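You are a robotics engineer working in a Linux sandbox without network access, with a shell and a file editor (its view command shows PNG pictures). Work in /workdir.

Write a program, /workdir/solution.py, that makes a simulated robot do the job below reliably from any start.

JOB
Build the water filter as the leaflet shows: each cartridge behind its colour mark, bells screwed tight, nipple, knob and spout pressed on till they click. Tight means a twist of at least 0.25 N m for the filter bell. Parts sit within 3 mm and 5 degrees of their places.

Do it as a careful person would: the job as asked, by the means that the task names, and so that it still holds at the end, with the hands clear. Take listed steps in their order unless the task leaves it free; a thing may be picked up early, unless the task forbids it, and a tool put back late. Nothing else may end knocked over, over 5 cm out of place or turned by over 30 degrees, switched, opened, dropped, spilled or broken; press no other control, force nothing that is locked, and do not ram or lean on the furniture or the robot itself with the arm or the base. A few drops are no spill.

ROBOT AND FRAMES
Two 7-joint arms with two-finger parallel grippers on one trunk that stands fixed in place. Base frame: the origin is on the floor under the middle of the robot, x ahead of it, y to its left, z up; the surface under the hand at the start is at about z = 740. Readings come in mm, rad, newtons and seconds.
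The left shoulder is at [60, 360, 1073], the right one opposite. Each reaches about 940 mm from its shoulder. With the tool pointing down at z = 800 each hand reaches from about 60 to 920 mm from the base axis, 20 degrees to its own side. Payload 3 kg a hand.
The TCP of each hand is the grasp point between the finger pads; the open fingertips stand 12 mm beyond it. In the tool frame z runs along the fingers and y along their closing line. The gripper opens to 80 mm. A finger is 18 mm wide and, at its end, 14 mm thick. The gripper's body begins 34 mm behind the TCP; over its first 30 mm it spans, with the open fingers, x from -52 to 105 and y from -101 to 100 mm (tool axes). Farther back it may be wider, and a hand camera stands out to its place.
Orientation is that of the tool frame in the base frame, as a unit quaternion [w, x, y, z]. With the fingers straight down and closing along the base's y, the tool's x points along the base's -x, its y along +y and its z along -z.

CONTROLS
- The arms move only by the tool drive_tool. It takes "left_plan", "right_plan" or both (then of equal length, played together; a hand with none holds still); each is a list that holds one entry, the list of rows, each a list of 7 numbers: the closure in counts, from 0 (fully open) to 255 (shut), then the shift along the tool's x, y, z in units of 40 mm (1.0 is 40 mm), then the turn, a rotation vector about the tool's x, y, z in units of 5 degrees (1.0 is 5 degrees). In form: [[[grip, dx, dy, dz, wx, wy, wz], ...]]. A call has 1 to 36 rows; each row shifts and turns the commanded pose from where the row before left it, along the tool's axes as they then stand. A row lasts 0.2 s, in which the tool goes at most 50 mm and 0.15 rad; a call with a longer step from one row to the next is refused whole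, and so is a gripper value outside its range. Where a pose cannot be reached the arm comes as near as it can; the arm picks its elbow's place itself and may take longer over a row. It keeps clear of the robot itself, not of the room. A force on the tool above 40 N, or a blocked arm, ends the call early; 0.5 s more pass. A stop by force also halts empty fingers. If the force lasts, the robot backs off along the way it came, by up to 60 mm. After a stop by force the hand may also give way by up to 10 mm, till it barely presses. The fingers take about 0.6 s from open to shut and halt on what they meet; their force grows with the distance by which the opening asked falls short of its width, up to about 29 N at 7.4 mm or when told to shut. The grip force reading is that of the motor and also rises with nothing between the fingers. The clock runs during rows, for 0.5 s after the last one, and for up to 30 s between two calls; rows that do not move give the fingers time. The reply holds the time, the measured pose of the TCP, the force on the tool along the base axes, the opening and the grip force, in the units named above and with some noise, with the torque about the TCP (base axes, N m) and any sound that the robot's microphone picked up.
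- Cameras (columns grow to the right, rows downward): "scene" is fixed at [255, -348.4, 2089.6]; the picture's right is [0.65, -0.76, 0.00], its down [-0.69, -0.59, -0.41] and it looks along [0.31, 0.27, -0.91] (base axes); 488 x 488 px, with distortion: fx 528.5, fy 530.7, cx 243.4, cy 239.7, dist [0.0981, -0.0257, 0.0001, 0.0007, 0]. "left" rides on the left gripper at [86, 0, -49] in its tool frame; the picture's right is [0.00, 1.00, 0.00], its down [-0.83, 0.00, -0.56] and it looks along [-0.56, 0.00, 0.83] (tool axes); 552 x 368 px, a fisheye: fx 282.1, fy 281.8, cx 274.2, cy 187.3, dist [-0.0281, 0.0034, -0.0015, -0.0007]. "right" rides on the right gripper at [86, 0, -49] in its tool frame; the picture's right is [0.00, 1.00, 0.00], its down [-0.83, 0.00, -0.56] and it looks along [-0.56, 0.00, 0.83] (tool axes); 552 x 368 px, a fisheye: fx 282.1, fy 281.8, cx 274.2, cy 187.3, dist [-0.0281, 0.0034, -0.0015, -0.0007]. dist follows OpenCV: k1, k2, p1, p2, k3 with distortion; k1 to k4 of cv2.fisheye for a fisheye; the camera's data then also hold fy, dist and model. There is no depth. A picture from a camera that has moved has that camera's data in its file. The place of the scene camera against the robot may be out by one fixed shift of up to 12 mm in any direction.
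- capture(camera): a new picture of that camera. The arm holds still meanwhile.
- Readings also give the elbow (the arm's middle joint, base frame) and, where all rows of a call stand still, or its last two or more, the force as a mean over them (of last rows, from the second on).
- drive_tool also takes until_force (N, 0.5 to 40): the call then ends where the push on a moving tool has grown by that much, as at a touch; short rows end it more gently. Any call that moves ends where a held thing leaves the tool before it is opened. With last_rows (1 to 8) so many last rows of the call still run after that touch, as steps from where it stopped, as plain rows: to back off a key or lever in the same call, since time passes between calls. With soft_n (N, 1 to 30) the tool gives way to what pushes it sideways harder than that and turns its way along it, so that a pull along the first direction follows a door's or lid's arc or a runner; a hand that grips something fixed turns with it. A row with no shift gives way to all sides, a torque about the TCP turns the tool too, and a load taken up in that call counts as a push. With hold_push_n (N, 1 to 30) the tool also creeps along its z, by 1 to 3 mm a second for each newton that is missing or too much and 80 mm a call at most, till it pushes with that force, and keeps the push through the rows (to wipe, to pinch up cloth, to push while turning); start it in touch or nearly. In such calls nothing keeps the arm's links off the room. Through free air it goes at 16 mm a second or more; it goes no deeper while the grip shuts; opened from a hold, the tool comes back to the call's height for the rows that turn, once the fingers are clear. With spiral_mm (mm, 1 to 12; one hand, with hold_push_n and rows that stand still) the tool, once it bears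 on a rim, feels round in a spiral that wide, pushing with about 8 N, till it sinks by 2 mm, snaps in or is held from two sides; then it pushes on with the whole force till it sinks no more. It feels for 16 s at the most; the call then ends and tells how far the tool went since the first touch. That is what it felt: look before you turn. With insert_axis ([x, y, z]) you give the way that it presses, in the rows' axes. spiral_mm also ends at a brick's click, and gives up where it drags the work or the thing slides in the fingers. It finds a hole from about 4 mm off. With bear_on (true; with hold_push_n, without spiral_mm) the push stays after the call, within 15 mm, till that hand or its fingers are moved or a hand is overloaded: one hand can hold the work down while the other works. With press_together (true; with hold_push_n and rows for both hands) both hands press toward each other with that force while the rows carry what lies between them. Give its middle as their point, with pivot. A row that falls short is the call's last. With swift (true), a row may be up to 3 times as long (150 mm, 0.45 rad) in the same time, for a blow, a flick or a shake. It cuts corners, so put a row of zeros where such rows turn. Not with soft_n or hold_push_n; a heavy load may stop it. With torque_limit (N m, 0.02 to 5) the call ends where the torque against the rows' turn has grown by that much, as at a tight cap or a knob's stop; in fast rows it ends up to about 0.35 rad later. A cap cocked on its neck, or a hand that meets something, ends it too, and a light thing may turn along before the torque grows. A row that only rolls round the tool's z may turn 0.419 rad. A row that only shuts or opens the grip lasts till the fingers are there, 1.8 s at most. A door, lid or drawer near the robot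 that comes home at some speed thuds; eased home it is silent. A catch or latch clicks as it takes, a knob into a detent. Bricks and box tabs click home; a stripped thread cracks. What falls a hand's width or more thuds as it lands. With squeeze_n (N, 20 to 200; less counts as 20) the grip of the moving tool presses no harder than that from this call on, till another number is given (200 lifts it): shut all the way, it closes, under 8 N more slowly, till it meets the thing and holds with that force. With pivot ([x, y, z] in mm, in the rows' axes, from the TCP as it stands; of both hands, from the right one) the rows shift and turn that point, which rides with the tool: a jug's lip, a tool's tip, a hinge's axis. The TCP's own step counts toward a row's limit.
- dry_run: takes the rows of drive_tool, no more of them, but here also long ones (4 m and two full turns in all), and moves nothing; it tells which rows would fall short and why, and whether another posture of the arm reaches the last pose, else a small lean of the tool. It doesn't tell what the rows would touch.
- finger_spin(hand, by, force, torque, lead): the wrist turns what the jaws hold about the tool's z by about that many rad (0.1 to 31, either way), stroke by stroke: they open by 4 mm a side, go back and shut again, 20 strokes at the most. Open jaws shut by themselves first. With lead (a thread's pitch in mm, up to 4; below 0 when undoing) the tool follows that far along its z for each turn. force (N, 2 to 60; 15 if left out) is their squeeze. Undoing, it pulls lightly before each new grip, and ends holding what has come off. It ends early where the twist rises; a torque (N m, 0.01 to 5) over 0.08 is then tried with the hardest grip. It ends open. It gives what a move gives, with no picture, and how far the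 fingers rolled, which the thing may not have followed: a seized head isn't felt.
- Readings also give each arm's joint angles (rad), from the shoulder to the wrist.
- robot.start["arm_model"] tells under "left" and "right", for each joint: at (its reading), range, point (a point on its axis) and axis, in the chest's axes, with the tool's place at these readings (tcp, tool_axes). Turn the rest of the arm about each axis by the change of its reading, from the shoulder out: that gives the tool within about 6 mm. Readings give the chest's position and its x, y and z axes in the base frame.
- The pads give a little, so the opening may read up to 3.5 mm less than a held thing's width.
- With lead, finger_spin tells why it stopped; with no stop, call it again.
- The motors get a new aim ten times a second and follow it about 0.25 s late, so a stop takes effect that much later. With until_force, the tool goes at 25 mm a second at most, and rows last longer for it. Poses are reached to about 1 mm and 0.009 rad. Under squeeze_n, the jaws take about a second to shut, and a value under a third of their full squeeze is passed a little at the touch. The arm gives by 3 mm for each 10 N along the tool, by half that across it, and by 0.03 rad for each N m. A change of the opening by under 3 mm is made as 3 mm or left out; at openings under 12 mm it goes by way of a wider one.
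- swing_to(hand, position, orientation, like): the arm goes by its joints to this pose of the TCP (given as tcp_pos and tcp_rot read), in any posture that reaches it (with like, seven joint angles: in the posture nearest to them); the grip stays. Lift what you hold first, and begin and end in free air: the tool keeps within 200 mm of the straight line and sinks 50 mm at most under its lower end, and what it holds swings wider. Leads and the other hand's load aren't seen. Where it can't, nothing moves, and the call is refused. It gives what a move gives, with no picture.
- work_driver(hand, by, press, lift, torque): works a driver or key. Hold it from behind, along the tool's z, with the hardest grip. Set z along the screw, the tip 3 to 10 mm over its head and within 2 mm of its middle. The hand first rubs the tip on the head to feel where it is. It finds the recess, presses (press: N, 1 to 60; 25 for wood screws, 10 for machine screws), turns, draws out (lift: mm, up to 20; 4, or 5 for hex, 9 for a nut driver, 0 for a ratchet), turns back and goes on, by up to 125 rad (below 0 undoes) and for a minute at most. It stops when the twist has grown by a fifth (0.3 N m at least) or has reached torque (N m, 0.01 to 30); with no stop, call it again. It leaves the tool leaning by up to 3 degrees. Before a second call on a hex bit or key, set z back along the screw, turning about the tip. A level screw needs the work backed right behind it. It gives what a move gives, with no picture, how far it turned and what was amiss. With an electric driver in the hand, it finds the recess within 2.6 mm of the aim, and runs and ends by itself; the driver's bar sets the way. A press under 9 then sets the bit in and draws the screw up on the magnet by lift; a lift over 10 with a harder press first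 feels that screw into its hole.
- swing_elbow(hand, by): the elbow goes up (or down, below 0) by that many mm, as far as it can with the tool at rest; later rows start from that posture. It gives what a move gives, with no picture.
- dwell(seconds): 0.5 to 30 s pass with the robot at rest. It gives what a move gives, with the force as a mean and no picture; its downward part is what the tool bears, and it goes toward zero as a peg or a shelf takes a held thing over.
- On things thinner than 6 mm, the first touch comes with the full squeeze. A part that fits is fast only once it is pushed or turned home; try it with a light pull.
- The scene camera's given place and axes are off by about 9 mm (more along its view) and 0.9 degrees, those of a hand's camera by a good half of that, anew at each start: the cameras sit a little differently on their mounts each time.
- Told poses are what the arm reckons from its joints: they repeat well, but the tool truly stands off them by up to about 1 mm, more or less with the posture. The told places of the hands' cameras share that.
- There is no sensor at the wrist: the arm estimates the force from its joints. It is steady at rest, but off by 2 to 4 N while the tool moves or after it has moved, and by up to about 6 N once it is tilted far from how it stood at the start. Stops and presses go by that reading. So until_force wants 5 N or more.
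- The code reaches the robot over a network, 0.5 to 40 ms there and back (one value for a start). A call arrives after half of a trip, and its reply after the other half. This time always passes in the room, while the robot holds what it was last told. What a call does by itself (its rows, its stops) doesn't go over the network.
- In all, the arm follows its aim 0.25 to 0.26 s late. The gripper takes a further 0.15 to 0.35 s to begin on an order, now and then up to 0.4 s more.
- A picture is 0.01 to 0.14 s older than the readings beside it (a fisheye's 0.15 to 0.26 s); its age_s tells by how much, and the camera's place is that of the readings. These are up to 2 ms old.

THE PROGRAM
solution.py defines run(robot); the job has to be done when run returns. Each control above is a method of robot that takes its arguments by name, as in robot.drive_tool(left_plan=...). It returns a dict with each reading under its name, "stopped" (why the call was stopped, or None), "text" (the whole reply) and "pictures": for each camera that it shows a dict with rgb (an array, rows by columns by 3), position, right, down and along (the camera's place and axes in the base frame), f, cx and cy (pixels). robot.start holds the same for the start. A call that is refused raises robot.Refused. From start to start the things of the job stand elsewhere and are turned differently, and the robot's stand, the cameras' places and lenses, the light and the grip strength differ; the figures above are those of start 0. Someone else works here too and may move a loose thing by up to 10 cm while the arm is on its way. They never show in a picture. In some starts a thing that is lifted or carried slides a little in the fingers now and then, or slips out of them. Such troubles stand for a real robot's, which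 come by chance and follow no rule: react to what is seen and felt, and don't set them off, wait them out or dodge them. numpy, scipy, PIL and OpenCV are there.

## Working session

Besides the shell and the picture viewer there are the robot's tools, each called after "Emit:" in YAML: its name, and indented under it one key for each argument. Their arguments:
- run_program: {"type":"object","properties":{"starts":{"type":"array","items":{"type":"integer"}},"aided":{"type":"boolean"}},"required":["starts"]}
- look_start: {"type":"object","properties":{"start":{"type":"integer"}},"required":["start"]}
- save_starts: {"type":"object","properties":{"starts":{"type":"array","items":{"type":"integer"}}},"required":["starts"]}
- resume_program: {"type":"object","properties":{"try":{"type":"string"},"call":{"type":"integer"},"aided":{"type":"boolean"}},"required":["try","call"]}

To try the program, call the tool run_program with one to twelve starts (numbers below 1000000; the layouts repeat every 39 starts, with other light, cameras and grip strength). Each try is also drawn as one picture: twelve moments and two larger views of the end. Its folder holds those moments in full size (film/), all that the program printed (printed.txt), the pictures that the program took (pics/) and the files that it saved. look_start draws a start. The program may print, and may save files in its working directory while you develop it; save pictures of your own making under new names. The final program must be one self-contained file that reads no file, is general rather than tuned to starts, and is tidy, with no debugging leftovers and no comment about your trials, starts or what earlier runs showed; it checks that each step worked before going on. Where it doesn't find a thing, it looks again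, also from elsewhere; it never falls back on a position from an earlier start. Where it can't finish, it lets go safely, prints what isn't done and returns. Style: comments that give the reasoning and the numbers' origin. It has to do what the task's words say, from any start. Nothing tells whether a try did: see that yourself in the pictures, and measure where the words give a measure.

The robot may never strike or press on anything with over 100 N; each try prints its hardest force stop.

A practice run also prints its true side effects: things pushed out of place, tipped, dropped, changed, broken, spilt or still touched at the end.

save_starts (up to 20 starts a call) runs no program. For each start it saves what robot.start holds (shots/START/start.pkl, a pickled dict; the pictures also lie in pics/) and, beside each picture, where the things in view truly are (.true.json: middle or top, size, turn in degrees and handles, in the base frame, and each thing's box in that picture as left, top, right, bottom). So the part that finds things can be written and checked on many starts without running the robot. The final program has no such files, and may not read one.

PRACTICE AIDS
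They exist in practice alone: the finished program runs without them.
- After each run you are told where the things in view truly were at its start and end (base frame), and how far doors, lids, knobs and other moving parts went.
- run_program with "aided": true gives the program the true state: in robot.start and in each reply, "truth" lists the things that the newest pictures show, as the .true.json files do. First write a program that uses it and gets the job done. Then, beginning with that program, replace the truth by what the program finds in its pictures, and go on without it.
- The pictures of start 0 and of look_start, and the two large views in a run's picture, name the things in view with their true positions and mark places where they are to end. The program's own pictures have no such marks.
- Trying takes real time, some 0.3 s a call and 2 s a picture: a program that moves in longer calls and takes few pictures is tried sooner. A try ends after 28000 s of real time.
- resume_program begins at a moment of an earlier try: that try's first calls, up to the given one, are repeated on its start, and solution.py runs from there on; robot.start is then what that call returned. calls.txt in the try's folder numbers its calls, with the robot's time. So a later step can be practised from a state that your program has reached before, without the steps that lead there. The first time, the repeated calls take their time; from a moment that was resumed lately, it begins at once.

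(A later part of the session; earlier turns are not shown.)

```bash
cd /workdir && sed -n 420,850p solution.py
```

```text
@dataclass(eq=False)
class Part:
    name: str
    shape: Shape
    count: int
    rest: float         # its foot above the table, in the tray
    entry: float        # its foot above the table where it meets the rim of its place
    seat: float         # its foot above the table once it is home
    hold: float         # the fingertips' lowest point above its foot
    width: float        # the opening that the jaws read on it
    opening: float      # the opening that leaves room round it and beside its neighbours
    tilt: float = 0.0   # the least lean of the hand toward the robot
    sag: float = 0.0    # how far it leans toward its own x, in the tray
    turns: range = range(1)     # the headings to search, for a part that is not round
    topples: bool = False       # it is tall enough to fall over if it slips out of the fingers

    @property
    def is_round(self):
        return len(self.turns) == 1

    @property
    def height(self):
        return self.shape.posts(np.eye(4))[:, 2].max()

    def resting(self, x, y, heading):
        return upright(x, y, TABLE + self.rest, heading) @ frame(axes=turn([0, self.sag, 0]))

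    def toppled(self, pose):
        """The pose after a fall from this one toward its own x."""
        return pose @ frame((0, 0, self.width / 2), turn([0, 90, 0]))

    def flipped(self, pose):
        """The pose with its foot and its top changing places."""
        return pose @ frame((0, 0, self.height), turn([180, 0, 0]))


def cartridge(colour):
    shape = Shape([Drum(17.9, 0, 96.6, "sfbo"), Drum(7.3, 96.6, 96.6, "nb")],
                  [Spot(colour, 18, z) for z in (20, 40, 60, 80)])
    return Part(f"{colour} cartridge", shape,
                1, rest=4, entry=58, seat=DECK, hold=69, width=35.4, opening=56, topples=True)


def swan_neck():
    """The spout's middle line: up the stem, round two bends, down to the mouth (along +x)."""
    quarter = np.radians(np.linspace(0, 90, 7))
    return ([(0, 0, 36.4)] + [(30.9 * (1 - np.cos(a)), 0, 108.5 + 30.9 * np.sin(a)) for a in quarter]
            + [(43.9 + 18.3 * np.sin(a), 0, 121.1 + 18.3 * np.cos(a)) for a in quarter] + [(62.2, 0, 103)])


RING = Part("seal ring", Shape([Drum(28.6, 0.2, 3.8, "sfb"), Drum(25.2, 0.2, 0.2, "b"), Drum(25.2, 3.8, 3.8, "n")],
                               [Spot("dark", 27.5, 3), Spot("dark", -26, 3)]),
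            3, rest=12, entry=48, seat=DECK, hold=-1.5, width=5.3, opening=20, tilt=12)
CARTRIDGES = {colour: cartridge(colour) for colour in ("white", "black", "orange")}
BELL = Part("bell", Shape([Drum(28.8, 0, 16.5, "sfo"), Drum(26.4, 16.5, 16.5, "n"), Drum(26, 16, 95, "o"),
                           Drum(28.6, 95, 116.6, "sfbo"), Drum(18, 116, 122, "o")],
                          [Spot("blue", 28.8, 8), Spot("blue", 28.6, 106), Spot("blue", 0, 121)]),
            3, rest=4, entry=48, seat=38, hold=98, width=57.5, opening=72, topples=True)
NIPPLE = Part("nipple", Shape([Drum(9.9, 12.2, 28.5, "sfbo"), Drum(5.2, 28.5, 49.5, "so"), Drum(4.3, 49.5, 49.5, "b")],
                              [Spot("brass", 9.9, 24), Spot("brass", 5, 38)]),
              1, rest=6, entry=48, seat=36, hold=29.5, width=9.5, opening=36, tilt=25)
KNOB = Part("knob", Shape([Drum(13.3, 0, 21.1, "sfbo")], [Spot("blue", 13, 10), Spot("blue", 0, 21)]),
            1, rest=4, entry=53, seat=40, hold=3.5, width=26.4, opening=40, tilt=15)
SPOUT = Part("spout", Shape([Drum(9.9, 13.4, 36.4, "sfbo")], [Spot("dark", 12, 5)], tube=swan_neck()),
             1, rest=5, entry=48, seat=36, hold=94.5, width=9.5, opening=36, sag=2.5, turns=range(-30, 31, 3))


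# ---------------------------------------------------------------- hands

class Trouble(Exception):
    """Something went amiss that a fresh attempt may cure."""


def aiming(heading, tilt, roll=0.0):
    """Tool axes with the fingers leaning out along `heading`; unrolled, they close level across it."""
    return turn([0, 0, heading]) @ turn([0, -tilt, 0]) @ turn([0, 0, roll]) @ np.diag([-1.0, 1.0, -1.0])


def grasp_at(height, tilt, heading=0.0, aside=0.0):
    """The tool's pose in a part's frame that sets the pads astride the part's axis, with the
    fingertips' lowest corner at `height`. The 17 mm pads have their middle 2.9 mm beyond the TCP."""
    drop = 9.1 * np.cos(np.radians(tilt)) + 9 * np.sin(np.radians(tilt))
    return frame((0, aside, height + drop), aiming(heading, tilt)) @ frame((0, 0, -2.9))


def standing_off(tool, point):
    """The tool's pose drawn back level, if need be, till the point lies well inside the picture.
    The camera looks 34 degrees beyond the fingers and sees 37 degrees to either side of that."""
    eye, ahead = apply(tool, (86, 0, -49)), unit(-tool[:3, 0] * (1, 1, 0))
    wanted = (eye[2] - point[2]) * np.tan(np.radians(180 - lean_of(tool) + 20))
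    return frame(-ahead * max(0, wanted - (point - eye) @ ahead)) @ tool


def headroom(tool, opening, posts):
    """How far the hand, coming down to this pose, stays from the nearest of the posts."""
    half = opening / 2
    boxes = [((-25, -101, -45), (25, 101, -34)), ((-32, -101, -105), (32, 101, -45)),     # body
             ((-53, -17, -88), (-32, 17, -42)), ((32, -22, -90), (112, 22, -48))]         # camera and its mount
    for s in (-1, 1):
        boxes += [((-9, s * half, -8), (9, s * (half + 16), 12)), ((-9, s * half, -34), (9, s * (half + 40), -18))]
    points = apply(tool, np.vstack([
        np.stack(np.meshgrid(*(np.linspace(a, b, int(abs(b - a) / 10) + 2) for a, b in zip(*box))), -1).reshape(-1, 3)
        for box in boxes]))
    beside = np.linalg.norm(points[:, None, :2] - posts[:, :2], axis=2) - posts[:, 3]
    return np.maximum(beside, points[:, None, 2] - posts[:, 2]).min()


class Hand:
    """One arm with its gripper and camera. Rows are steps from the commanded pose, `aim`, which
    runs ahead of the measured `pose` while the hand presses on something."""

    def __init__(self, robot, side):
        self.robot, self.side = robot, side
        self.outward = 1 if side == "left" else -1
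        self.shoulder = np.array([60, 360 * self.outward, 1073])
        self.home = frame((480, 380 * self.outward, 1060), aiming(0, 0))
        self.mount = np.eye(4)
        self.closure = 0
        self.clicked = False
        self.note(robot.start)
        self.aim = self.pose

    def note(self, reply):
        w, *xyz = reply[f"{self.side}_tcp_rot"]
        self.pose = frame(reply[f"{self.side}_tcp_pos"], Rotation.from_quat([*xyz, w]).as_matrix())
        self.opening = reply[f"{self.side}_opening"]
        self.roll = np.degrees(reply[f"{self.side}_joint angles"][6]) * self.outward    # the arms are mirrored
        self.push = reply.get(f"{self.side}_mean force", reply[f"{self.side}_wrist_force"])[2]
        self.clicked |= bool(re.search(r"heard:.*(snap|click)", reply["text"]))
        return reply

    def still(self, count):
        return [[self.closure, 0, 0, 0, 0, 0, 0]] * count

    def rows_to(self, goal, step):
        """Rows of at most `step` mm and 8 degrees (a row may turn 8.6) from the aim to the goal."""
        way = inverse(self.aim) @ goal
        shift, spin = way[:3, 3], rotvec_of(way)
        count = int(max(1, np.ceil(np.linalg.norm(shift) / step - 1e-6), np.ceil(np.linalg.norm(spin) / 8)))
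        self.aim = goal
        return [[self.closure, *(turn(-spin * i / count) @ shift / count / 40).tolist(), *(spin / count / 5).tolist()]
                for i in range(count)]

    def drive(self, rows, **options):
        """Plays the rows. Returns why they were stopped, or None."""
        for i in range(0, len(rows), 36):
            reply = self.note(self.robot.drive_tool(**{f"{self.side}_plan": [rows[i:i + 36]]}, **options))
            if reply["stopped"]:
                self.aim = self.pose
                return reply["stopped"]
        return None

    def move(self, *goals, step=45):
        """Moves through free air. The arm lags by a good row, so a still row after each leg
        keeps it from cutting the corner, and two at the end bring it to rest for a picture.
        It stops up to a millimetre beside its aim, and much the same after the next short move;
        reckoning that move from the measured pose makes up for it."""
        rows = [row for goal in goals for row in self.rows_to(goal, step) + self.still(1)]
        stopped = self.drive(rows + self.still(1))
        self.aim = self.pose
        if stopped:
            raise Trouble(f"the {self.side} hand was {stopped}")
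        if np.linalg.norm(self.pose[:3, 3] - goals[-1][:3, 3]) > 10:
            raise Trouble(f"the {self.side} hand fell short of its goal")

    def travel(self, goal, height):
        """Goes to the goal, with the TCP at `height` or above on the way across."""
        legs = [at_height(pose, height) for pose in (self.aim, goal) if pose[2, 3] < height - 1]
        self.move(*legs, goal)

    def lower(self, goal, force=8, step=5):
        """Goes down to the goal, or till the push has grown by `force`. True if it touched."""
        touched = self.drive(self.rows_to(goal, step) + self.still(2), until_force=force) is not None
        if touched:
            self.aim = at_height(goal, self.pose[2, 3])
        return touched

    def press(self, push):
        """Presses straight down till something clicks or the force at rest reads `push`. The arm
        gives about 1 mm for 2 N, so 2 mm steps stay short of the robot's 40 N stop."""
        for _ in range(20):
            if self.clicked or self.push > push:
                break
            self.drive(self.rows_to(raised(self.aim, -2), 5) + self.still(3))

    def ease(self):
        """Takes the push off."""
        self.drive(self.rows_to(at_height(self.aim, self.pose[2, 3] + 0.5), 5) + self.still(1))

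    def comes_free(self):
        """Lifts the hand by 10 mm. If something then pulls on it (the base would, with 15 N), it goes back."""
        low, idle = self.aim, self.push
        self.drive(self.rows_to(raised(low, 10), 4) + self.still(3))
        free = self.push > idle - 7
        if not free:
            self.drive(self.rows_to(low, 4) + self.still(1))
        return free

    def feel_for_hole(self):
        """Lets a part that bears on the rim of its place feel its way in, straight down."""
        self.drive(self.still(3), hold_push_n=10, spiral_mm=5, insert_axis=(-self.pose[2, :3]).tolist())
        self.aim = self.pose

    def grip(self, opening, squeeze=200):
        self.closure = round(255 * (1 - opening / 80))
        self.drive(self.still(1), squeeze_n=squeeze)

    def holds(self, part):
        """The pads give, so the opening may read up to 3.5 mm under a held thing's width."""
        return self.closure == 255 and abs(self.opening - part.width) < min(3.5, part.width / 2)

    def look(self):
        return View(self.robot.capture(camera=self.side)["pictures"][self.side], self.pose, self.opening, self.mount)

    def park(self):
        """Up and back over its own tray, out of the other arm's way."""
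        if gap(self.pose[:3, 3], self.home[:3, 3]) > 20:
            self.travel(self.home, CLEAR + 15)

    def unwind(self):
        """Parks by the joints, in the arm's first posture: leaning far aside twists the arm out of it."""
        self.move(at_height(self.aim, max(self.aim[2, 3], CLEAR + 65)))     # a swing may sink by 50 mm
        self.note(self.robot.swing_to(hand=self.side, position=self.home[:3, 3].tolist(), orientation=[0, 0, 1, 0],
                                      like=self.robot.start[f"{self.side}_joint angles"]))
        self.aim = self.pose

    def heading_to(self, point):
        return np.degrees(np.arctan2(*(point - self.shoulder)[1::-1]))

    def tilt_to_reach(self, point, heights):
        """The least lean that lets the TCP stand over the point at all these heights. The wrist
        lies 207 mm behind the TCP and 88 mm toward the shoulder, and keeps 8 mm short of the
        719 mm that the stretched arm spans."""
        tilts = np.radians(np.arange(35))[:, None]
        out = gap(point, self.shoulder) - 88 * np.cos(tilts) - 207 * np.sin(tilts)
        up = np.array(heights) + 207 * np.cos(tilts) - 88 * np.sin(tilts) - self.shoulder[2]
        return int((np.hypot(out, up).max(1) > 711).sum())

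    def grasp_across(self, pose, height, roll):
        """A grasp from above on a lying part, that far from its foot, and rolled by 0 or 180 degrees.
        The pads' middle stays 3 mm over its axis, which keeps the fingertips off the table."""
        point = apply(pose, (0, 0, height))
        heading, tilt = self.heading_to(point), self.tilt_to_reach(point, (point[2], CLEAR + 115))
        x, y, _ = pose[:3, 2] @ aiming(heading, tilt)
        axes = aiming(heading, tilt, roll - np.degrees(np.arctan(y / x)))
        return inverse(pose) @ frame(point, axes) @ frame((0, 0, -6))


# ---------------------------------------------------------------- the job

ATTEMPTS = 6    # for each step

# The least scores that count as seeing a thing. An outline in plain view scores 0.5 to 0.9, stray
# edges up to about 0.4. A thing that is known to be near may be half hidden or in the hand's shadow.
PLAIN, FAR, HALF_HIDDEN, FAINT = 0.45, 0.4, 0.3, 0.2


class Job:
    def __init__(self, robot):
        self.robot = robot
        self.left, self.right = Hand(robot, "left"), Hand(robot, "right")
        self.kit = {self.left: [RING, *CARTRIDGES.values(), NIPPLE], self.right: [BELL, KNOB, SPOUT]}
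        self.base = None        # the base's pose, as last seen
        self.base_lost = False
        self.mounted = {}       # for each (part, place) on the base, the height of the part's foot
        self.trays = {}         # about where each hand's tray has its middle
        self.stock = {}         # (part, pose) of what was last seen in each hand's tray
        self.marks = []         # the colour in front of each neck
        self.grasp = None       # the tool's pose in the frame of the held part
        self.source = None      # where the held part was taken from
        self.failures = 0       # in the present step
        self.delivered = False  # the present step's part has come as far as its place
        self.snapped = False    # and has clicked home

    def steps(self):
        """The leaflet's steps as (name, action). Each hand serves its farthest neck first, so
        that it never reaches over what it has already put on."""
        left, right = self.left, self.right
        yield "finding the base with the right hand", lambda: self.calibrate(right)
        yield "finding the base with the left hand", lambda: self.calibrate(left)
        for i in (2, 1, 0):
            yield f"seal ring {i + 1}", lambda i=i: self.drop_ring(left, NECKS[i])
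        for i in (2, 1, 0):
            yield f"cartridge {i + 1}", lambda i=i: self.set_on(left, CARTRIDGES[self.marks[i]], NECKS[i], DECK)
        for i in (0, 1, 2):
            yield f"setting on bell {i + 1}", lambda i=i: self.set_on(right, BELL, NECKS[i], THREAD)
            yield f"screwing bell {i + 1} tight", lambda i=i: self.screw(NECKS[i])
        yield "nipple", lambda: self.press_on(left, NIPPLE, INLET)
        yield "knob", lambda: self.press_on(right, KNOB, VALVE)
        yield "spout", lambda: self.press_on(right, SPOUT, OUTLET)

    # ------------------------------------------------------------ seeing the base

    def assembly(self, without=None):
        """The base's shape with what has been built onto it. Rings and cartridges have 1 to 2 mm
        of play, so their edges tell nothing about the base: they only hide, till a bell covers them."""
        drums = list(BASE.drums)
        for (part, at), foot in self.mounted.items():
            has_play = part is RING or part in CARTRIDGES.values()
            if (part, at) != without and not (has_play and (BELL, at) in self.mounted):
                drums += [Drum(d.r, d.low + foot, d.high + foot, d.edges, *at)
                          for d in (part.shape.solid(2) if has_play else part.shape).drums]
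        return replace(BASE, drums=drums)

    def spot(self, at):
        return apply(self.base, (*at, DECK))

    def place_of(self, at, foot):
        """A part's pose on the base. The spout's arc, along its own x, points to the front."""
        return self.base @ upright(*at, foot, -90)

    def other(self, hand):
        return self.right if hand is self.left else self.left

    def take_turn(self, hand):
        self.other(hand).park()
        if self.base_lost:
            self.find_base(hand)

    def find_base(self, hand):
        """Searches the table in front of the robot, from one viewpoint after another."""
        for x, y in np.roll([(560, 150), (480, 0), (620, 40)], -self.failures, axis=0):
            hand.travel(frame((x, y * hand.outward, 1060), aiming(0, 0)), 1040)
            hits = hand.look().search(self.assembly(), upright(700, 0, TABLE, -90), 250, range(-30, 31, 2))
            if hits and hits[0].score > HALF_HIDDEN:
                self.base, self.base_lost = hits[0].pose, False
                return
        raise Trouble("the base is not in view")

    def track_base(self, views):
        """Refits the base. It stands loose, and each arm sees it a millimetre or two apart."""
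        shape = replace(self.assembly(), spots=[])
        seen = fit(views, shape, views[-1].search(shape, self.base, 8, range(-3, 4))[0].pose, (3, 3, 0.3, 0, 0, 1))
        self.base_lost = seen.score < HALF_HIDDEN
        if self.base_lost:
            raise Trouble("the base is not where it was")
        self.base = at_height(seen.pose, TABLE)

    def calibrate(self, hand):
        """The camera sits some millimetres off its told place. Pictures of the base from several
        heights, headings and leans give both that offset and the base's pose."""
        self.base_lost = True
        self.take_turn(hand)
        centre = self.base[:3, 3]
        heading = hand.heading_to(centre)
        views, matches = [], []
        for back, z, yaw, tilt in ((110, 1020, heading / 2, 0), (70, 930, heading + 65, 0), (70, 930, heading - 65, 0),
                                   (80, 890, 0, 0), (60, 860, heading / 2, 22)):
            hand.move(at_height(frame(centre + turn([0, 0, heading]) @ (-back, 0, 0), aiming(yaw, tilt)), z))
            views.append(hand.look())
            for hit in views[-1].search(BASE, self.base, 22, (-2, 0, 2), (-10, -5, 0, 5, 10))[:1]:
                seen = fit(views[-1:], BASE, hit.pose, (5, 5, 5, 1, 1, 2))
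                if seen.score > PLAIN:
                    matches.append(views[-1].match(BASE, seen.pose, 1.5))
        base, mount = self.base, hand.mount
        for span in (30, 3, 2, 1.5):
            matches = matches if span > 2 else [view.match(BASE, base, span) for view in views]
            base, mount = solve(matches, base, self.base, (30, 30, 0, 0, 0, 10), (0, 0, 0), span, mount)
        if min(view.score(BASE, base) for view in views) < PLAIN:
            raise Trouble("the pictures of the base disagree")
        self.base, hand.mount = base, mount
        self.trays[hand] = apply(base, (-320 * hand.outward, 10, 0))    # only the middle of where to search
        self.read_marks(views[-1])
        if hand is self.right:
            self.survey(hand, 0)    # the left hand will work beside this tray before anything is taken from it

    def read_marks(self, view):
        """Of the three marks the orange one has the least blue; of the others, black is the darker."""
        tones = view.tones[view.pixels(apply(self.base, MARKS))]
        orange = np.argmin((tones[:, 2] + 0.05) / (tones[:, 0] + 0.05))
        black = min((i for i in range(3) if i != orange), key=lambda i: tones[i].sum())
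        self.marks = ["orange" if i == orange else "black" if i == black else "white" for i in range(3)]

    # ------------------------------------------------------------ seeing the parts

    def loose(self, views, hand, part):
        """Where parts of this kind stand about the hand's tray, the surest first. The search
        reaches half a tray's width (130 mm) and the 100 mm by which a part may have been moved."""
        guess = part.resting(*self.trays[hand][:2], yaw_of(self.base))
        poses = []
        for hit in views[-1].search(part.shape, guess, 230, part.turns, also=views[:-1]):
            x, y, _ = apply(inverse(self.base), hit.pose[:3, 3])
            on_base = abs(x) < 145 and abs(y) < 75      # its outline and 10 mm
            if hit.score > FAR and not on_base:
                poses.append(hit.pose)
        return poses[:part.count - sum(p is part for p, _ in self.mounted)]

    def survey(self, hand, viewpoint):
        """Notes what stands about the hand's tray. Stray edges, such as the leaflet's, may pass for
        a part in one picture, but hardly at the same place in two. Returns both pictures."""
        hand.grip(80)
        views = []
        for back, aside in np.roll([(110, 0), (180, 80), (150, -80), (40, 0)], -viewpoint, axis=0)[[1, 0]]:
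            hand.travel(at_height(frame(self.trays[hand] + (-back, aside, 0), aiming(0, 0)), 1060), CLEAR + 15)
            views.append(hand.look())
        self.stock[hand] = [(part, pose) for part in self.kit[hand] for pose in self.loose(views, hand, part)]
        return views

    def find(self, hand, part):
        """Looks for the part from one viewpoint after another; once something has gone amiss, also
        for one that has toppled, which it stands up. Returns a picture and the part's pose."""
        for viewpoint in range(self.failures, self.failures + 4):
            views = self.survey(hand, viewpoint)
            for i, (kind, pose) in enumerate(self.stock[hand]):
                if kind is part:
                    del self.stock[hand][i]
                    return views[-1], pose
            pose = self.lying(views, hand, part) if part.topples and self.failures else None
            if pose is not None:
                return views[-1], self.stand_up(hand, part, pose)
        raise Trouble(f"no {part.name} is in view")

    def lying(self, views, hand, part):
        """The pose of a part that lies about the hand's tray, maybe with one end on its rim, or None.
        The tray's rims and rails pass for a lying part's sides, so its ends have to show as well."""
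        whole, ends, middle = part.shape.side_on(), part.shape.side_on(sides=False), (0, 0, part.height / 2)
        guess = part.toppled(part.resting(*self.trays[hand][:2], 0))
        seen = [Sighting(None, FAR)]
        for hit in views[-1].search(ends, guess, 260, range(0, 360, 8), also=views[:-1])[:3]:
            hinge = hit.pose @ frame(middle)
            start = hunt(views, whole, hit.pose, hinge, (-10, -5, -5, -6, -10, 0), (4, 5, 5, 6, 10, 0))
            pose = fit(views, whole, start, (3, 3, 3, 3, 3, 0), middle).pose
            seen.append(Sighting(pose, min(view.score(shape, pose) for view in views for shape in (whole, ends))))
        return max(seen, key=lambda sighting: sighting.score).pose

    def sight(self, hand, part, pose, reach):
        """Looks at a loose part from close by, and returns its pose. A black ring hardly shows in
        the hand's shadow, and a part that lies or is on the base may be askew or half hidden."""
        least = FAINT if part is RING or pose[2, 3] > TABLE + 15 else PLAIN
```

```bash
cd /workdir && sed -n 850,1270p solution.py
```

```text
        least = FAINT if part is RING or pose[2, 3] > TABLE + 15 else PLAIN
        view = hand.look()
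        shape = replace(part.shape, spots=[])   # colours are unsure in the hand's shadow
        hit = view.search(shape, pose, reach, (0,) if part.is_round else (-4, -2, 0, 2, 4))[0]
        seen = fit([view], shape, hit.pose, (5, 5, 0.2, 0, 0, 0) if part.is_round else (5, 5, 0.2, 2, 2, 5))
        if seen.score < least:
            raise Trouble(f"the {part.name} is not where it was seen")
        return seen.pose

    def sight_held(self, hand, part, view):
        """Measures how the part sits in the fingers. One picture tells distances poorly, so it is
        taken to sit much as it was gripped, unless it fits clearly better after a slide between
        the pads or a swing about their closing line. A ring always shifts as it is pinched."""
        shape = replace(part.shape, spots=[])
        expected = hand.pose @ inverse(self.grasp)
        pads, pivot = apply(hand.pose, (0, 0, 2.9)), (0, 0, part.hold + 10)
        hinge = upright(*pads, np.degrees(np.arctan2(-hand.pose[0, 1], hand.pose[1, 1])))
        start = view.scan(shape, [expected], view.grid(pads, (0, 0), (0, 0), (-3, 3)))[0].pose
        seen = moved = fit([view], shape, start, (0.2, 0.5, 2, 0.3, 0.2, 0 if part.is_round else 2), pivot, expected)
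        if part.is_round:
            sunk = part.height - part.hold      # any farther and it would be out of the fingers
            start = hunt([view], shape, expected, hinge, (-3, -1, -sunk, -2, -14, 0), (3, 1, 4, 2, 14, 0))
            moved = fit([view], shape, start, (1, 0.5, 6, 1.5, 4, 0), pivot, expected)
        elif seen.score < 0.55:
            # Once the pads are on its bend the spout swings and turns as well, and the mirror
            # images in its chrome pass for edges: that takes a second picture, from the side.
            views = [self.look_from_beside(hand), view]
            start = hunt(views, shape, expected, hinge, (-14, -2, -30, -3, -35, -16), (14, 2, 5, 3, 35, 16))
            moved = fit(views, shape, start, (1, 1, 1, 2, 2, 2), pivot)
        if moved.score > seen.score + (0 if part is RING else 0.15):
            seen = moved
        if seen.score < FAINT:
            raise Trouble(f"the {part.name} is not seen in the fingers")
        self.grasp = inverse(seen.pose) @ hand.pose
        view.in_front = [(shape, seen.pose)]

    def look_from_beside(self, hand):
        """The other hand's picture of what this one holds, from 240 mm away."""
        other = self.other(hand)
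        heading = -65 * other.outward
        other.grip(80)
        other.travel(frame(hand.pose[:3, 3] + turn([0, 0, heading]) @ (-240, 0, 40), aiming(heading, 40)), CLEAR + 15)
        view = other.look()
        other.park()
        return view

    def look_over(self, hand, at, height, swing=0, in_front=()):
        """Goes to look at a place on the base from above, and refits the base in that picture."""
        spot = self.spot(at)
        axes = aiming(hand.heading_to(spot) + swing, hand.tilt_to_reach(spot, (height,)))
        if hand.aim[2, 3] < CLEAR:
            hand.move(raised(hand.aim, 25), step=15)    # gently, off what was just let go
        hand.travel(standing_off(at_height(frame(spot, axes), height), spot), height)
        view = hand.look()
        view.in_front = in_front
        self.track_base([view])
        return view

    def inspect(self, hand, part, at, foot, rise=14):
        """Looks at a part that has been let go, with its foot expected at that height or up to
        `rise` above it. Returns its pose in the frame of that place, or None if it is not there."""
        shape = replace(part.shape, spots=[])
        height = max(CLEAR + 15, TABLE + foot + part.hold + 80)
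        view = self.look_over(hand, at, height, (0, 25, -25)[self.failures % 3], [(shape, self.place_of(at, foot))])
        view.in_front = [(self.assembly(without=(part, at)), self.base)]
        place, spin = self.place_of(at, foot), 0 if part.is_round else 12
        low, high = (-1, -1, part.seat - foot - 1, -1, -1, -spin), (1, 1, rise, 1, 1, spin)
        start = hunt([view], shape, place, place, low, high)
        seen = fit([view], shape, start, (0.5, 0.5, rise / 2, 2, 2, spin), expected=place)
        return inverse(place) @ seen.pose if seen.score > HALF_HIDDEN else None

    # ------------------------------------------------------------ fetching

    def posts_round(self, point):
        """What stands on the base and in the trays, apart from what stands at this point."""
        posts = np.vstack([self.assembly().posts(self.base),
                           *(part.shape.posts(pose) for stock in self.stock.values() for part, pose in stock)])
        return posts[np.linalg.norm(posts[:, :2] - point[:2], axis=1) > 8]

    def best_heading(self, hand, part, pose, grasp, swing=0):
        """Turns a round part's pose so that the hand points as nearly away from its shoulder (or
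        `swing` off that) as it can with 10 mm of room all round, or else so that it has the most room."""
        posts, heading = self.posts_round(pose[:3, 3]), hand.heading_to(pose[:3, 3]) + swing

        def merit(angle):
            room = headroom(upright(*pose[:3, 3], heading + angle) @ grasp, part.opening, posts)
            return min(room, 10) - 0.03 * abs(angle)
        return upright(*pose[:3, 3], heading + max(range(-60, 61, 5), key=merit))

    def nearer(self, at):
        """The hand that can stand upright over this place."""
        return min(self.kit, key=lambda hand: gap(hand.shoulder, self.spot(at)))

    def pick(self, hand, part, at, view, pose):
        """Takes the part, with the hand already leaning as it will have to at the part's place."""
        heights = np.array([TABLE + part.seat, CLEAR]) + part.hold + 15
        tilt = max(part.tilt, *(hand.tilt_to_reach(p, heights) for p in (pose[:3, 3], self.spot(at))))
        if part is RING:
            # A ring is pinched by its wall (26.7 mm off its middle), between the rails, on the side
            # away from the tray's rim.
            pose = fit([view], part.shape, pose, (5, 5, 0.2, 0, 0, 0)).pose
            rails = view.search(RAILS, pose, 2, range(-20, 21))[0].pose
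            pose = upright(*pose[:3, 3], yaw_of(rails) + 90)
            grasp = grasp_at(part.hold, tilt, aside=np.copysign(26.7, self.trays[hand][1] - pose[1, 3]))
        elif part is SPOUT:
            # The arc passes under the camera, 20 degrees to one side so that the foot stays in view.
            grasp = grasp_at(part.hold, tilt, heading=200)
        else:
            # A tray's rim may be in the fingers' way, so repeated attempts come from other sides.
            grasp = grasp_at(part.hold, tilt)
            pose = self.best_heading(hand, part, pose, grasp, (0, 0, 80, -80, 40, -40)[self.failures])
            if headroom(pose @ grasp, part.opening, self.posts_round(pose[:3, 3])) < 0:
                raise Trouble(f"there is no room for the hand at the {part.name}")
        self.take(hand, part, pose, grasp)
        # A part that leans where it stands would bind there, so it is set upright before it is lifted.
        held = hand.pose @ inverse(self.grasp)
        straight = upright(*held[:3, 3], yaw_of(held)) @ self.grasp
        hand.move(straight, raised(straight, 25), step=10)

    def take(self, hand, part, pose, grasp):
        """Comes down on a part that was seen in this pose, and grips it."""
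        hand.grip(part.opening)
        hand.travel(raised(pose @ grasp, 80), CLEAR + 15)
        # Someone may move it meanwhile, so it is looked at on the way down. A black ring is then
        # in the hand's shadow: that tells whether it is there, but the picture from afar tells where.
        if part is RING:
            self.sight(hand, part, pose, 2)
        else:
            pose = self.sight(hand, part, pose, 14)
        hand.move(raised(pose @ grasp, 65))
        hand.lower(pose @ grasp)
        if hand.pose[2, 3] > (pose @ grasp)[2, 3] + 2:
            raise Trouble(f"the hand met something on its way to the {part.name}")
        if part is not RING:
            self.sight(hand, part, pose, 2)
        hand.grip(0, squeeze=20 if part is RING else 200)
        if not hand.holds(part):
            hand.grip(part.opening)
            raise Trouble(f"the fingers missed the {part.name}")
        # The pads centre the part along their closing line; along the other axes it stays put.
        off = apply(inverse(hand.pose), (pose @ grasp)[:3, 3]) * (1, 0, 1)
        self.grasp, self.source = grasp @ frame(-off), pose

    def put_down(self, hand, part, pose):
        """Carries the held part to this pose, and lets go once it rests there."""
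        goal = pose @ self.grasp
        hand.travel(raised(goal, 30), CLEAR + part.hold + 15)
        hand.lower(raised(goal, -3), force=6, step=3)
        hand.grip(part.opening)
        hand.move(raised(hand.aim, 25), step=15)

    def shift(self, hand, part, pose, grasp, goal):
        """Moves a part to the goal. This grasp would not do for putting it on, so it is let go in any case."""
        try:
            self.take(hand, part, pose, grasp)
            self.put_down(hand, part, goal)
        finally:
            if hand.holds(part):
                self.put_down(hand, part, self.source)
            hand.unwind()

    def stand_up(self, hand, part, pose):
        """Stands a lying part on the free table in front of the base, and returns its pose there.
        The wrist cannot right it from just any grip. So it is first laid crosswise, then taken with
        the hand leaning 45 degrees one way, and set down with the hand leaning 45 the other way."""
        is_bell, part = part is BELL, replace(part, shape=replace(part.shape.side_on(), spots=[]))
        if not is_bell:     # a cartridge's ends look alike; its top fell away from where it was taken
            pose = min(pose, part.flipped(pose), key=lambda either: gap(either[:3, 3], self.source[:3, 3]))
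        ends = sorted((8, part.hold + 9), key=lambda height: gap(apply(pose, (0, 0, height)), hand.shoulder))
        grasps = [hand.grasp_across(pose, height, roll) for roll in (0, 180) for height in ends]
        roomy = [grasp for grasp in grasps if headroom(pose @ grasp, part.opening, self.posts_round(pose[:3, 3])) > 0]
        if not roomy:
            raise Trouble(f"there is no room for the hand at the lying {part.name}")
        across = roomy[self.failures // 2 % len(roomy)]     # repeated attempts try the other grasps
        standing = self.base @ upright(-100 * hand.outward, -200, 0, 0 if pose[:3, 2] @ self.base[:3, 0] > 0 else 180)
        laid, slanted = part.toppled(standing @ frame((-part.height / 2, 0, 0))), grasp_at(part.hold - 4, 45)
        self.shift(hand, part, pose, across, laid)
        if is_bell:     # from afar its collar may pass for its cap, but not from close by
            hand.travel(raised(laid @ slanted, 80), CLEAR + 15)
            view = hand.look()
            if view.search(part.shape, part.flipped(laid), 14)[0].score > view.search(part.shape, laid, 14)[0].score:
                laid, standing = part.flipped(laid), standing @ upright(0, 0, 0, 180)
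                hand.unwind()
        self.shift(hand, part, laid, slanted, standing)
        return standing

    def bring(self, hand, part, at):
        """Fetches the part unless it is in hand, and lines it up 6 mm over its place. Part and
        place show in one picture, so what is left of the camera's error cancels."""
        if not hand.holds(part):
            self.delivered = False
            self.pick(hand, part, at, *self.find(hand, part))
        place = self.place_of(at, part.seat)
        if part is not SPOUT:
            place = self.best_heading(hand, part, place, self.grasp)
        place = inverse(self.base) @ at_height(place, TABLE)
        views = []

        def over(foot):
            return self.base @ raised(place, foot) @ self.grasp

        def measure():
            if not hand.holds(part):
                raise Trouble(f"the {part.name} slipped out")
            views.append(hand.look())
            self.sight_held(hand, part, views[-1])
            self.track_base(views)

        high = over(CLEAR - TABLE)
        hand.travel(standing_off(high, self.spot(at)), high[2, 3])
        measure()
        self.delivered = True
        hand.move(over(CLEAR - TABLE), over(part.entry + 12))
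        measure()
        hand.move(over(part.entry + 6))

    def foot(self, hand):
        """Height of the held part's foot above the table."""
        return (hand.pose @ inverse(self.grasp))[2, 3] - TABLE

    def left_there(self, hand, part, at, foot):
        """After a failed attempt: how the part stands at its place, if it was lost or let go there."""
        self.take_turn(hand)
        if self.delivered and not hand.holds(part):
            hand.grip(part.opening)
            return self.inspect(hand, part, at, foot)
        return None

    # ------------------------------------------------------------ building

    def drop_ring(self, hand, at):
        """The finger inside the ring cannot pass the neck's rim, so the ring is let go level,
        with the fingertips just over the rim, and drops round the neck."""
        if self.left_there(hand, RING, at, DECK) is None:
            self.bring(hand, RING, at)
            hand.lower(raised(hand.aim, RING.entry + 4 - self.foot(hand)), force=6, step=2)
            self.let_ring_go(hand)
        self.seat_ring(self.nearer(at), at)
        self.mounted[RING, at] = DECK

    def let_ring_go(self, hand):
        """A ring that comes down on the neck's rim may wedge the inner finger against the spigot,
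        and the hand would carry the base off. Closing the fingers again draws the ring off the rim."""
        for again in range(4):
            if again:
                hand.grip(0, squeeze=20)
            hand.grip(12.5)     # any wider and the inner finger would push on the spigot
            if hand.comes_free():
                return
        raise Trouble("a finger is caught in the ring")

    def seat_ring(self, hand, at):
        """A dropped ring may wedge askew. The fingertips, astride the neck, push it down; it gives
        only if one of them is near its high side, so the hand turns by 60 degrees between pushes.
        They come within 2 mm of their goal on a ring that lies flat, and stay 9 above it otherwise."""
        self.take_turn(hand)
        heading = hand.heading_to(self.spot(at))
        tilt = hand.tilt_to_reach(self.spot(at), (TABLE + DECK + 15, CLEAR + 15))
        self.look_over(hand, at, CLEAR + 15)
        for roll in (90, 30, -30):
            goal = frame(self.spot(at) + (0, 0, 14), aiming(heading, tilt, roll))
            if headroom(goal, 51, self.posts_round(self.spot(at))) > 3:
                hand.move(at_height(goal, max(hand.aim[2, 3], goal[2, 3] + 100)))
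                hand.move(raised(goal, 26))
                if self.failures:
                    self.centre_ring(hand, goal)
                hand.grip(51)
                hand.lower(goal, force=10, step=2)
                flat = hand.pose[2, 3] < goal[2, 3] + 5.5
                hand.move(raised(hand.aim, 100))
                # Whether it is flat has been felt; a picture from above tells that only roughly.
                if flat and sits(self.inspect(hand, RING, at, DECK), rise=4, lean=8):
                    return
        raise Trouble("the ring does not lie flat round the neck")

    def centre_ring(self, hand, goal):
        """No push helps a ring that hangs on the neck's rim by one side. The jaws close on it to
        a little under its 57 mm, which brings that side out over the rim."""
        hand.grip(70)
        hand.lower(goal, step=2)
        hand.grip(55, squeeze=20)
        hand.grip(62)
        hand.move(raised(goal, 26), step=15)

    def set_on(self, hand, part, at, foot):
        """Lowers a cartridge or a bell till it stands, with its foot at that height."""
        off = self.left_there(hand, part, at, foot)
        if not sits(off):
            if off is not None:
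                self.pick(hand, part, at, None, self.place_of(at, foot) @ off)
            self.bring(hand, part, at)
            hand.lower(raised(hand.aim, foot - 5 - self.foot(hand)), force=6, step=3)
            if self.foot(hand) > foot + 4:
                # It bears on a rim, or has slid unseen and is down already. Feeling round suits both.
                hand.feel_for_hole()
            hand.grip(part.opening)
            if not sits(self.inspect(hand, part, at, foot)):
                raise Trouble(f"the {part.name} does not stand in its place")
        self.mounted[part, at] = foot

    def screw(self, at):
        """Screws a bell down. The thread has a pitch of 3.5 mm and takes about two turns. 0.4 N m
        leaves a good margin over the 0.25 asked for, and does not yet swing the loose base round."""
        hand = self.nearer(at)
        self.take_turn(hand)
        self.look_over(hand, at, CLEAR + 40)
        hand.grip(BELL.opening)
        axes = aiming(hand.heading_to(self.spot(at)), 0)
        goal = at_height(frame(self.spot(at), axes), TABLE + THREAD + BELL.hold + 13)
        hand.move(raised(goal, 35))
        if hand.lower(goal):
            raise Trouble("the hand met something on its way to the bell")
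        roll = hand.roll
        for _ in range(2):      # a call gives up after a minute, which is just about enough
            reply = hand.note(self.robot.finger_spin(hand=hand.side, by=22, force=20, torque=0.4, lead=3.5))
            if reply["stopped"]:
                break
        hand.aim = hand.pose
        hand.grip(BELL.opening)
        # The wrist is wound back the way it came, since the short way may run into its stop.
        above, unwind = raised(hand.aim, 50), np.array([0, 0, 0, 0, 0, roll - hand.roll])
        hand.move(*(nudge(above, share * unwind, above[:3, 3]) for share in (0, 0.5, 1)))
        if "rose to the torque" not in reply["text"]:
            raise Trouble("the bell is not tight yet")
        self.mounted[BELL, at] = BELL.seat
        if not sits(self.inspect(hand, BELL, at, BELL.seat)):
            raise Trouble("the bell jammed before it was down")

    def press_on(self, hand, part, at):
        """Pushes a part home till it clicks."""
        if not self.snapped:
            off = self.left_there(hand, part, at, part.seat)
            if off is not None:
                self.pick(hand, part, at, None, self.place_of(at, part.seat) @ off)
            self.bring(hand, part, at)
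            hand.clicked, idle = False, hand.push
            hand.press(idle + 7)    # enough to slide it in past the rim; the click takes 12 to 24 N
            halfway = (part.entry + part.seat) / 2
            if not hand.clicked and self.foot(hand) > halfway:
                hand.feel_for_hole()
            if not hand.clicked and self.foot(hand) > halfway:
                raise Trouble(f"the {part.name} stopped on the rim")
            if not hand.clicked and part is SPOUT:
                self.point_spout(hand)
            hand.press(idle + 32)
            hand.ease()
            if not hand.clicked:
                raise Trouble(f"the {part.name} did not click")
            self.snapped = True
            hand.grip(part.opening)
        self.take_turn(hand)
        if not sits(self.inspect(hand, part, at, part.seat, rise=1)):
            raise Trouble(f"the {part.name} is not seen in its place")
        self.mounted[part, at] = part.seat

    def point_spout(self, hand):
        """The spout may turn in the fingers on its way in, and no longer swivels once it has
        clicked. So its heading is put right while it stands loose in its socket."""
        shape, place = replace(SPOUT.shape, spots=[]), self.place_of(OUTLET, SPOUT.seat)
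        hand.ease()
        for _ in range(4):
            view = hand.look()
            start = hunt([view], shape, place, place, (-1, -1, -2, -1, -1, -30), (1, 1, 4, 1, 1, 30))
            seen = fit([view], shape, start, (1, 1, 2, 1, 1, 5))
            error = yaw_of(inverse(place) @ seen.pose)
            if seen.score < HALF_HIDDEN:
                break
            if abs(error) < 2:
                return
            hand.move(nudge(hand.aim, np.array([0, 0, 0, 0, 0, -error]), place[:3, 3]))
        raise Trouble("the spout is not seen pointing to the front")

    # ------------------------------------------------------------ running

    def back_off(self):
        """Lifts the hands off whatever they may bear on."""
        for hand in self.kit:
            hand.aim = hand.pose
            if hand.aim[2, 3] < CLEAR + 15:
                hand.drive(hand.rows_to(raised(hand.aim, 30), 10) + hand.still(2))

    def clear(self, hand):
        """Sets a held part down where it was taken from, and takes the hand out of the way."""
        for part in self.kit[hand]:
            if hand.holds(part):
                self.put_down(hand, part, self.source)
        hand.park()

    def attempt(self, name, action):
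        """Tries a step till it has worked. Each attempt starts from what is seen and felt then."""
        self.delivered = self.snapped = False
        for self.failures in range(ATTEMPTS):
            try:
                action()
                return True
            except (Trouble, self.robot.Refused) as trouble:
                print(f"{name}: {trouble}")
                self.back_off()
        return False


def sits(off, rise=3, lean=5):
    """Is a part within the 3 mm and 5 degrees asked for, going by its pose in its place's frame?"""
    if off is None:
        return False
    return gap(off[:3, 3], (0, 0)) < 3 and off[2, 3] < rise and lean_of(off) < lean and abs(yaw_of(off)) < 5


def run(robot):
    job = Job(robot)
    steps = list(job.steps())
    for i, (name, action) in enumerate(steps):
        if not job.attempt(name, action):
            print("Not done:", ", ".join(step[0] for step in steps[i:]))
            break
    else:
        print("The filter is built.")
    for hand in job.kit:
        job.attempt(f"clearing the {hand.side} hand", lambda: job.clear(hand))
```

View /workdir/runs/057_start1121/film.png

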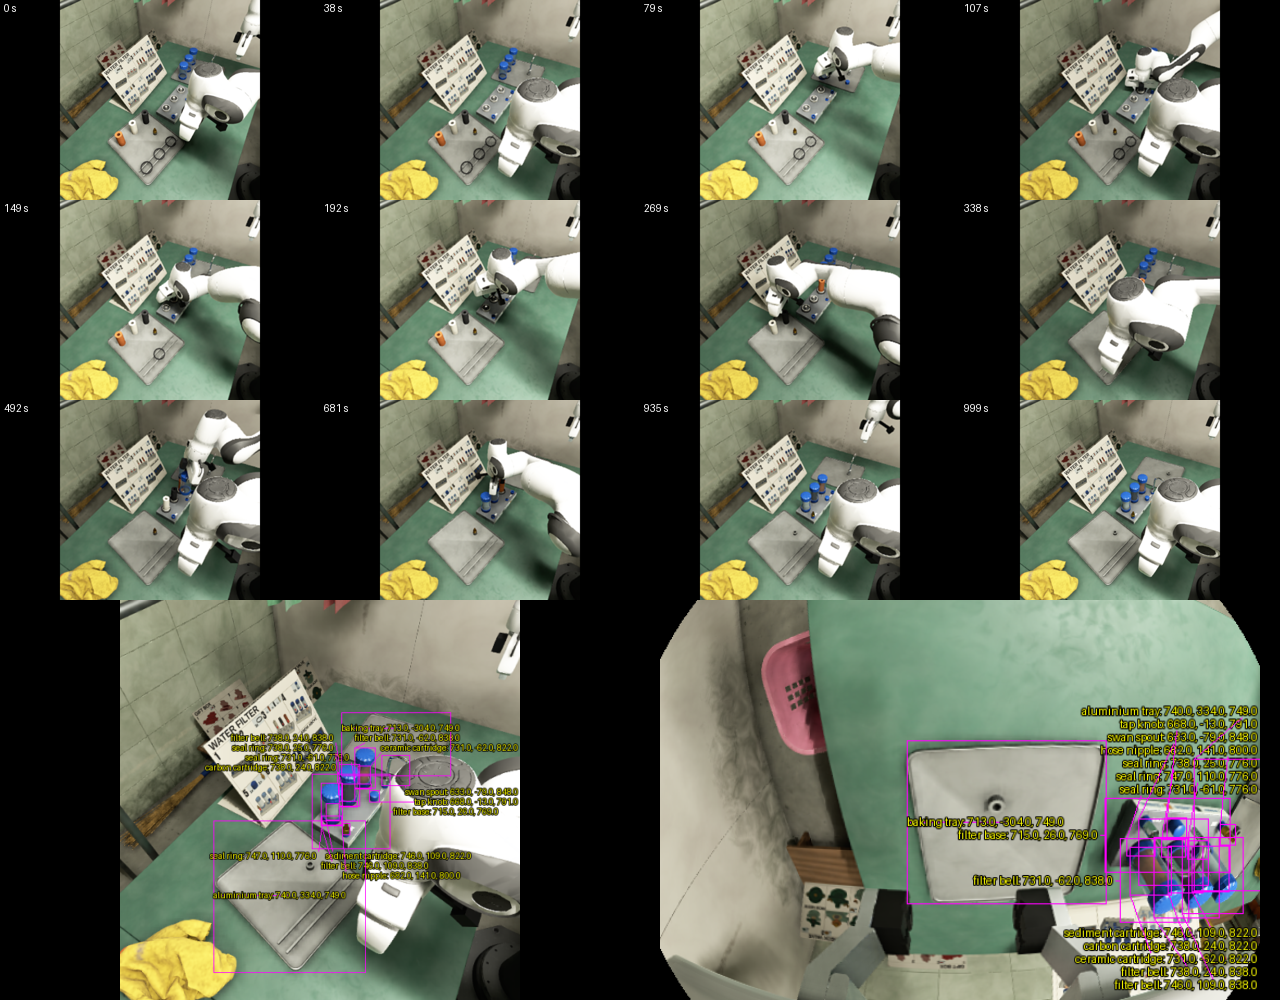

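```bash
cd /workdir && for s in 1114 1116 1119 1121; do echo "== $s"; cat runs/057_start$s/printed.txt; ls runs/057_start$s/pics | wc -l; done; ls runs/057_start1121/pics | grep png | tr '\n' ' '; echo; grep -n -i -E "thud|heard|left the|slip" runs/057_start1121/calls.txt | head; sed -n 1,5p runs/057_start1121/calls.txt; grep -n -E "swing_to" runs/057_start11{14,16,19,21}/calls.txt
```

```text
== 1114
setting on bell 3: the right hand was stopped in row 7 (right hand): the held thing left the tool; the commanded pose is now the measured one
The filter is built.
228
== 1116
knob: the knob is not where it was seen
The filter is built.
224
== 1119
knob: the knob is not where it was seen
The filter is built.
224
== 1121
cartridge 1: the left hand was stopped in row 11 (left hand): the held thing left the tool; the commanded pose is now the measured one
cartridge 1: the white cartridge is not where it was seen
The filter is built.
242
000_left.png 000_right.png 000_scene.png 003_right.png 006_right.png 008_right.png 011_right.png 013_right.png 015_right.png 019_right.png 021_right.png 025_left.png 027_left.png 030_left.png 032_left.png 035_left.png 037_left.png 041_left.png 043_left.png 047_left.png 055_left.png 057_left.png 066_right.png 077_right.png 082_left.png 084_left.png 088_left.png 095_left.png 098_left.png 106_left.png 116_left.png 119_left.png 121_left.png 125_left.png 132_left.png 134_left.png 142_left.png 151_left.png 154_left.png 157_left.png 160_left.png 163_left.png 168_left.png 170_left.png 177_left.png 180_left.png 182_left.png 186_left.png 189_left.png 193_left.png 196_left.png 202_left.png 205_left.png 208_left.png 211_left.png 214_left.png 221_left.png 223_left.png 227_left.png 230_left.png 235_left.png 237_left.png 241_left.png 244_left.png 255_left.png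 258_left.png 269_left.png 272_left.png 277_left.png 279_left.png 285_left.png 289_right.png 292_right.png 295_right.png 298_right.png 303_right.png 305_right.png 311_right.png 314_left.png 323_left.png 327_right.png 329_right.png 333_right.png 336_right.png 340_right.png 342_right.png 348_right.png 351_left.png 361_left.png 365_right.png 367_right.png 370_right.png 373_right.png 378_right.png 380_right.png 386_right.png 388_right.png 397_right.png 401_left.png 403_left.png 406_left.png 409_left.png 413_left.png 415_left.png 438_left.png 442_right.png 444_right.png 447_right.png 450_right.png 455_right.png 457_right.png 477_right.png 480_right.png 482_right.png 486_right.png 489_right.png 493_right.png 495_right.png 498_left.png 514_right.png 526_right.png 
1 1.7 s drive_tool
2 3.0 s drive_tool
3 3.1 s capture
4 5.6 s drive_tool
5 5.6 s capture
runs/057_start1121/calls.txt:198:198 350.0 s swing_to
runs/057_start1121/calls.txt:216:216 399.6 s swing_to
runs/057_start1121/calls.txt:229:229 427.5 s swing_to
```

```bash
cd /workdir && cat > /tmp/sheet.py <<'E'
import sys
from PIL import Image, ImageDraw
out=sys.argv[1]; files=sys.argv[2:]
W,H=414,276
cols=3
im=Image.new('RGB',(W*cols,H*((len(files)+cols-1)//cols)))
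for i,f in enumerate(files):
    t=Image.open(f).convert('RGB').resize((W,H))
    ImageDraw.Draw(t).text((4,4),f.split('/')[1][-4:]+' '+f.split('/')[-1],fill=(255,255,0))
    im.paste(t,((i%cols)*W,(i//cols)*H))
im.save(out)
E
P=runs/057_start1121/pics; python3 /tmp/sheet.py /tmp/s1121.png $P/{182,186,189,193,196,202,205,208,211,214,221,223}_left.png
for s in 1114 1116 1119; do echo == $s; ls runs/057_start$s/pics | grep png | tail -n +70 | tr '\n' ' '; echo; done
```

```text
== 1114
272_right.png 276_right.png 279_right.png 283_right.png 285_right.png 291_right.png 293_right.png 303_right.png 306_right.png 308_right.png 311_right.png 314_right.png 321_right.png 323_right.png 326_right.png 328_right.png 332_right.png 335_right.png 339_right.png 341_right.png 347_right.png 349_right.png 358_right.png 362_left.png 364_left.png 367_left.png 370_left.png 374_left.png 376_left.png 396_left.png 400_right.png 402_right.png 405_right.png 409_right.png 413_right.png 415_right.png 435_right.png 438_right.png 440_right.png 444_right.png 447_right.png 451_right.png 453_right.png 467_right.png 478_right.png 
== 1116
284_right.png 288_right.png 291_right.png 295_right.png 297_right.png 303_right.png 306_right.png 315_right.png 318_right.png 320_right.png 323_right.png 327_right.png 331_right.png 333_right.png 339_right.png 341_right.png 350_right.png 354_left.png 356_left.png 359_left.png 362_left.png 366_left.png 368_left.png 389_left.png 393_right.png 395_right.png 399_right.png 402_right.png 406_right.png 408_right.png 411_right.png 414_right.png 419_right.png 421_right.png 441_right.png 444_right.png 446_right.png 450_right.png 453_right.png 457_right.png 459_right.png 473_right.png 485_right.png 
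== 1119
283_right.png 287_right.png 290_right.png 294_right.png 296_right.png 302_right.png 306_left.png 315_left.png 319_right.png 321_right.png 324_right.png 328_right.png 332_right.png 334_right.png 340_right.png 342_right.png 351_right.png 355_left.png 357_left.png 360_left.png 363_left.png 367_left.png 369_left.png 391_left.png 395_right.png 397_right.png 401_right.png 404_right.png 408_right.png 410_right.png 413_right.png 416_right.png 421_right.png 423_right.png 444_right.png 447_right.png 449_right.png 453_right.png 456_right.png 460_right.png 462_right.png 477_right.png 489_right.png 
```

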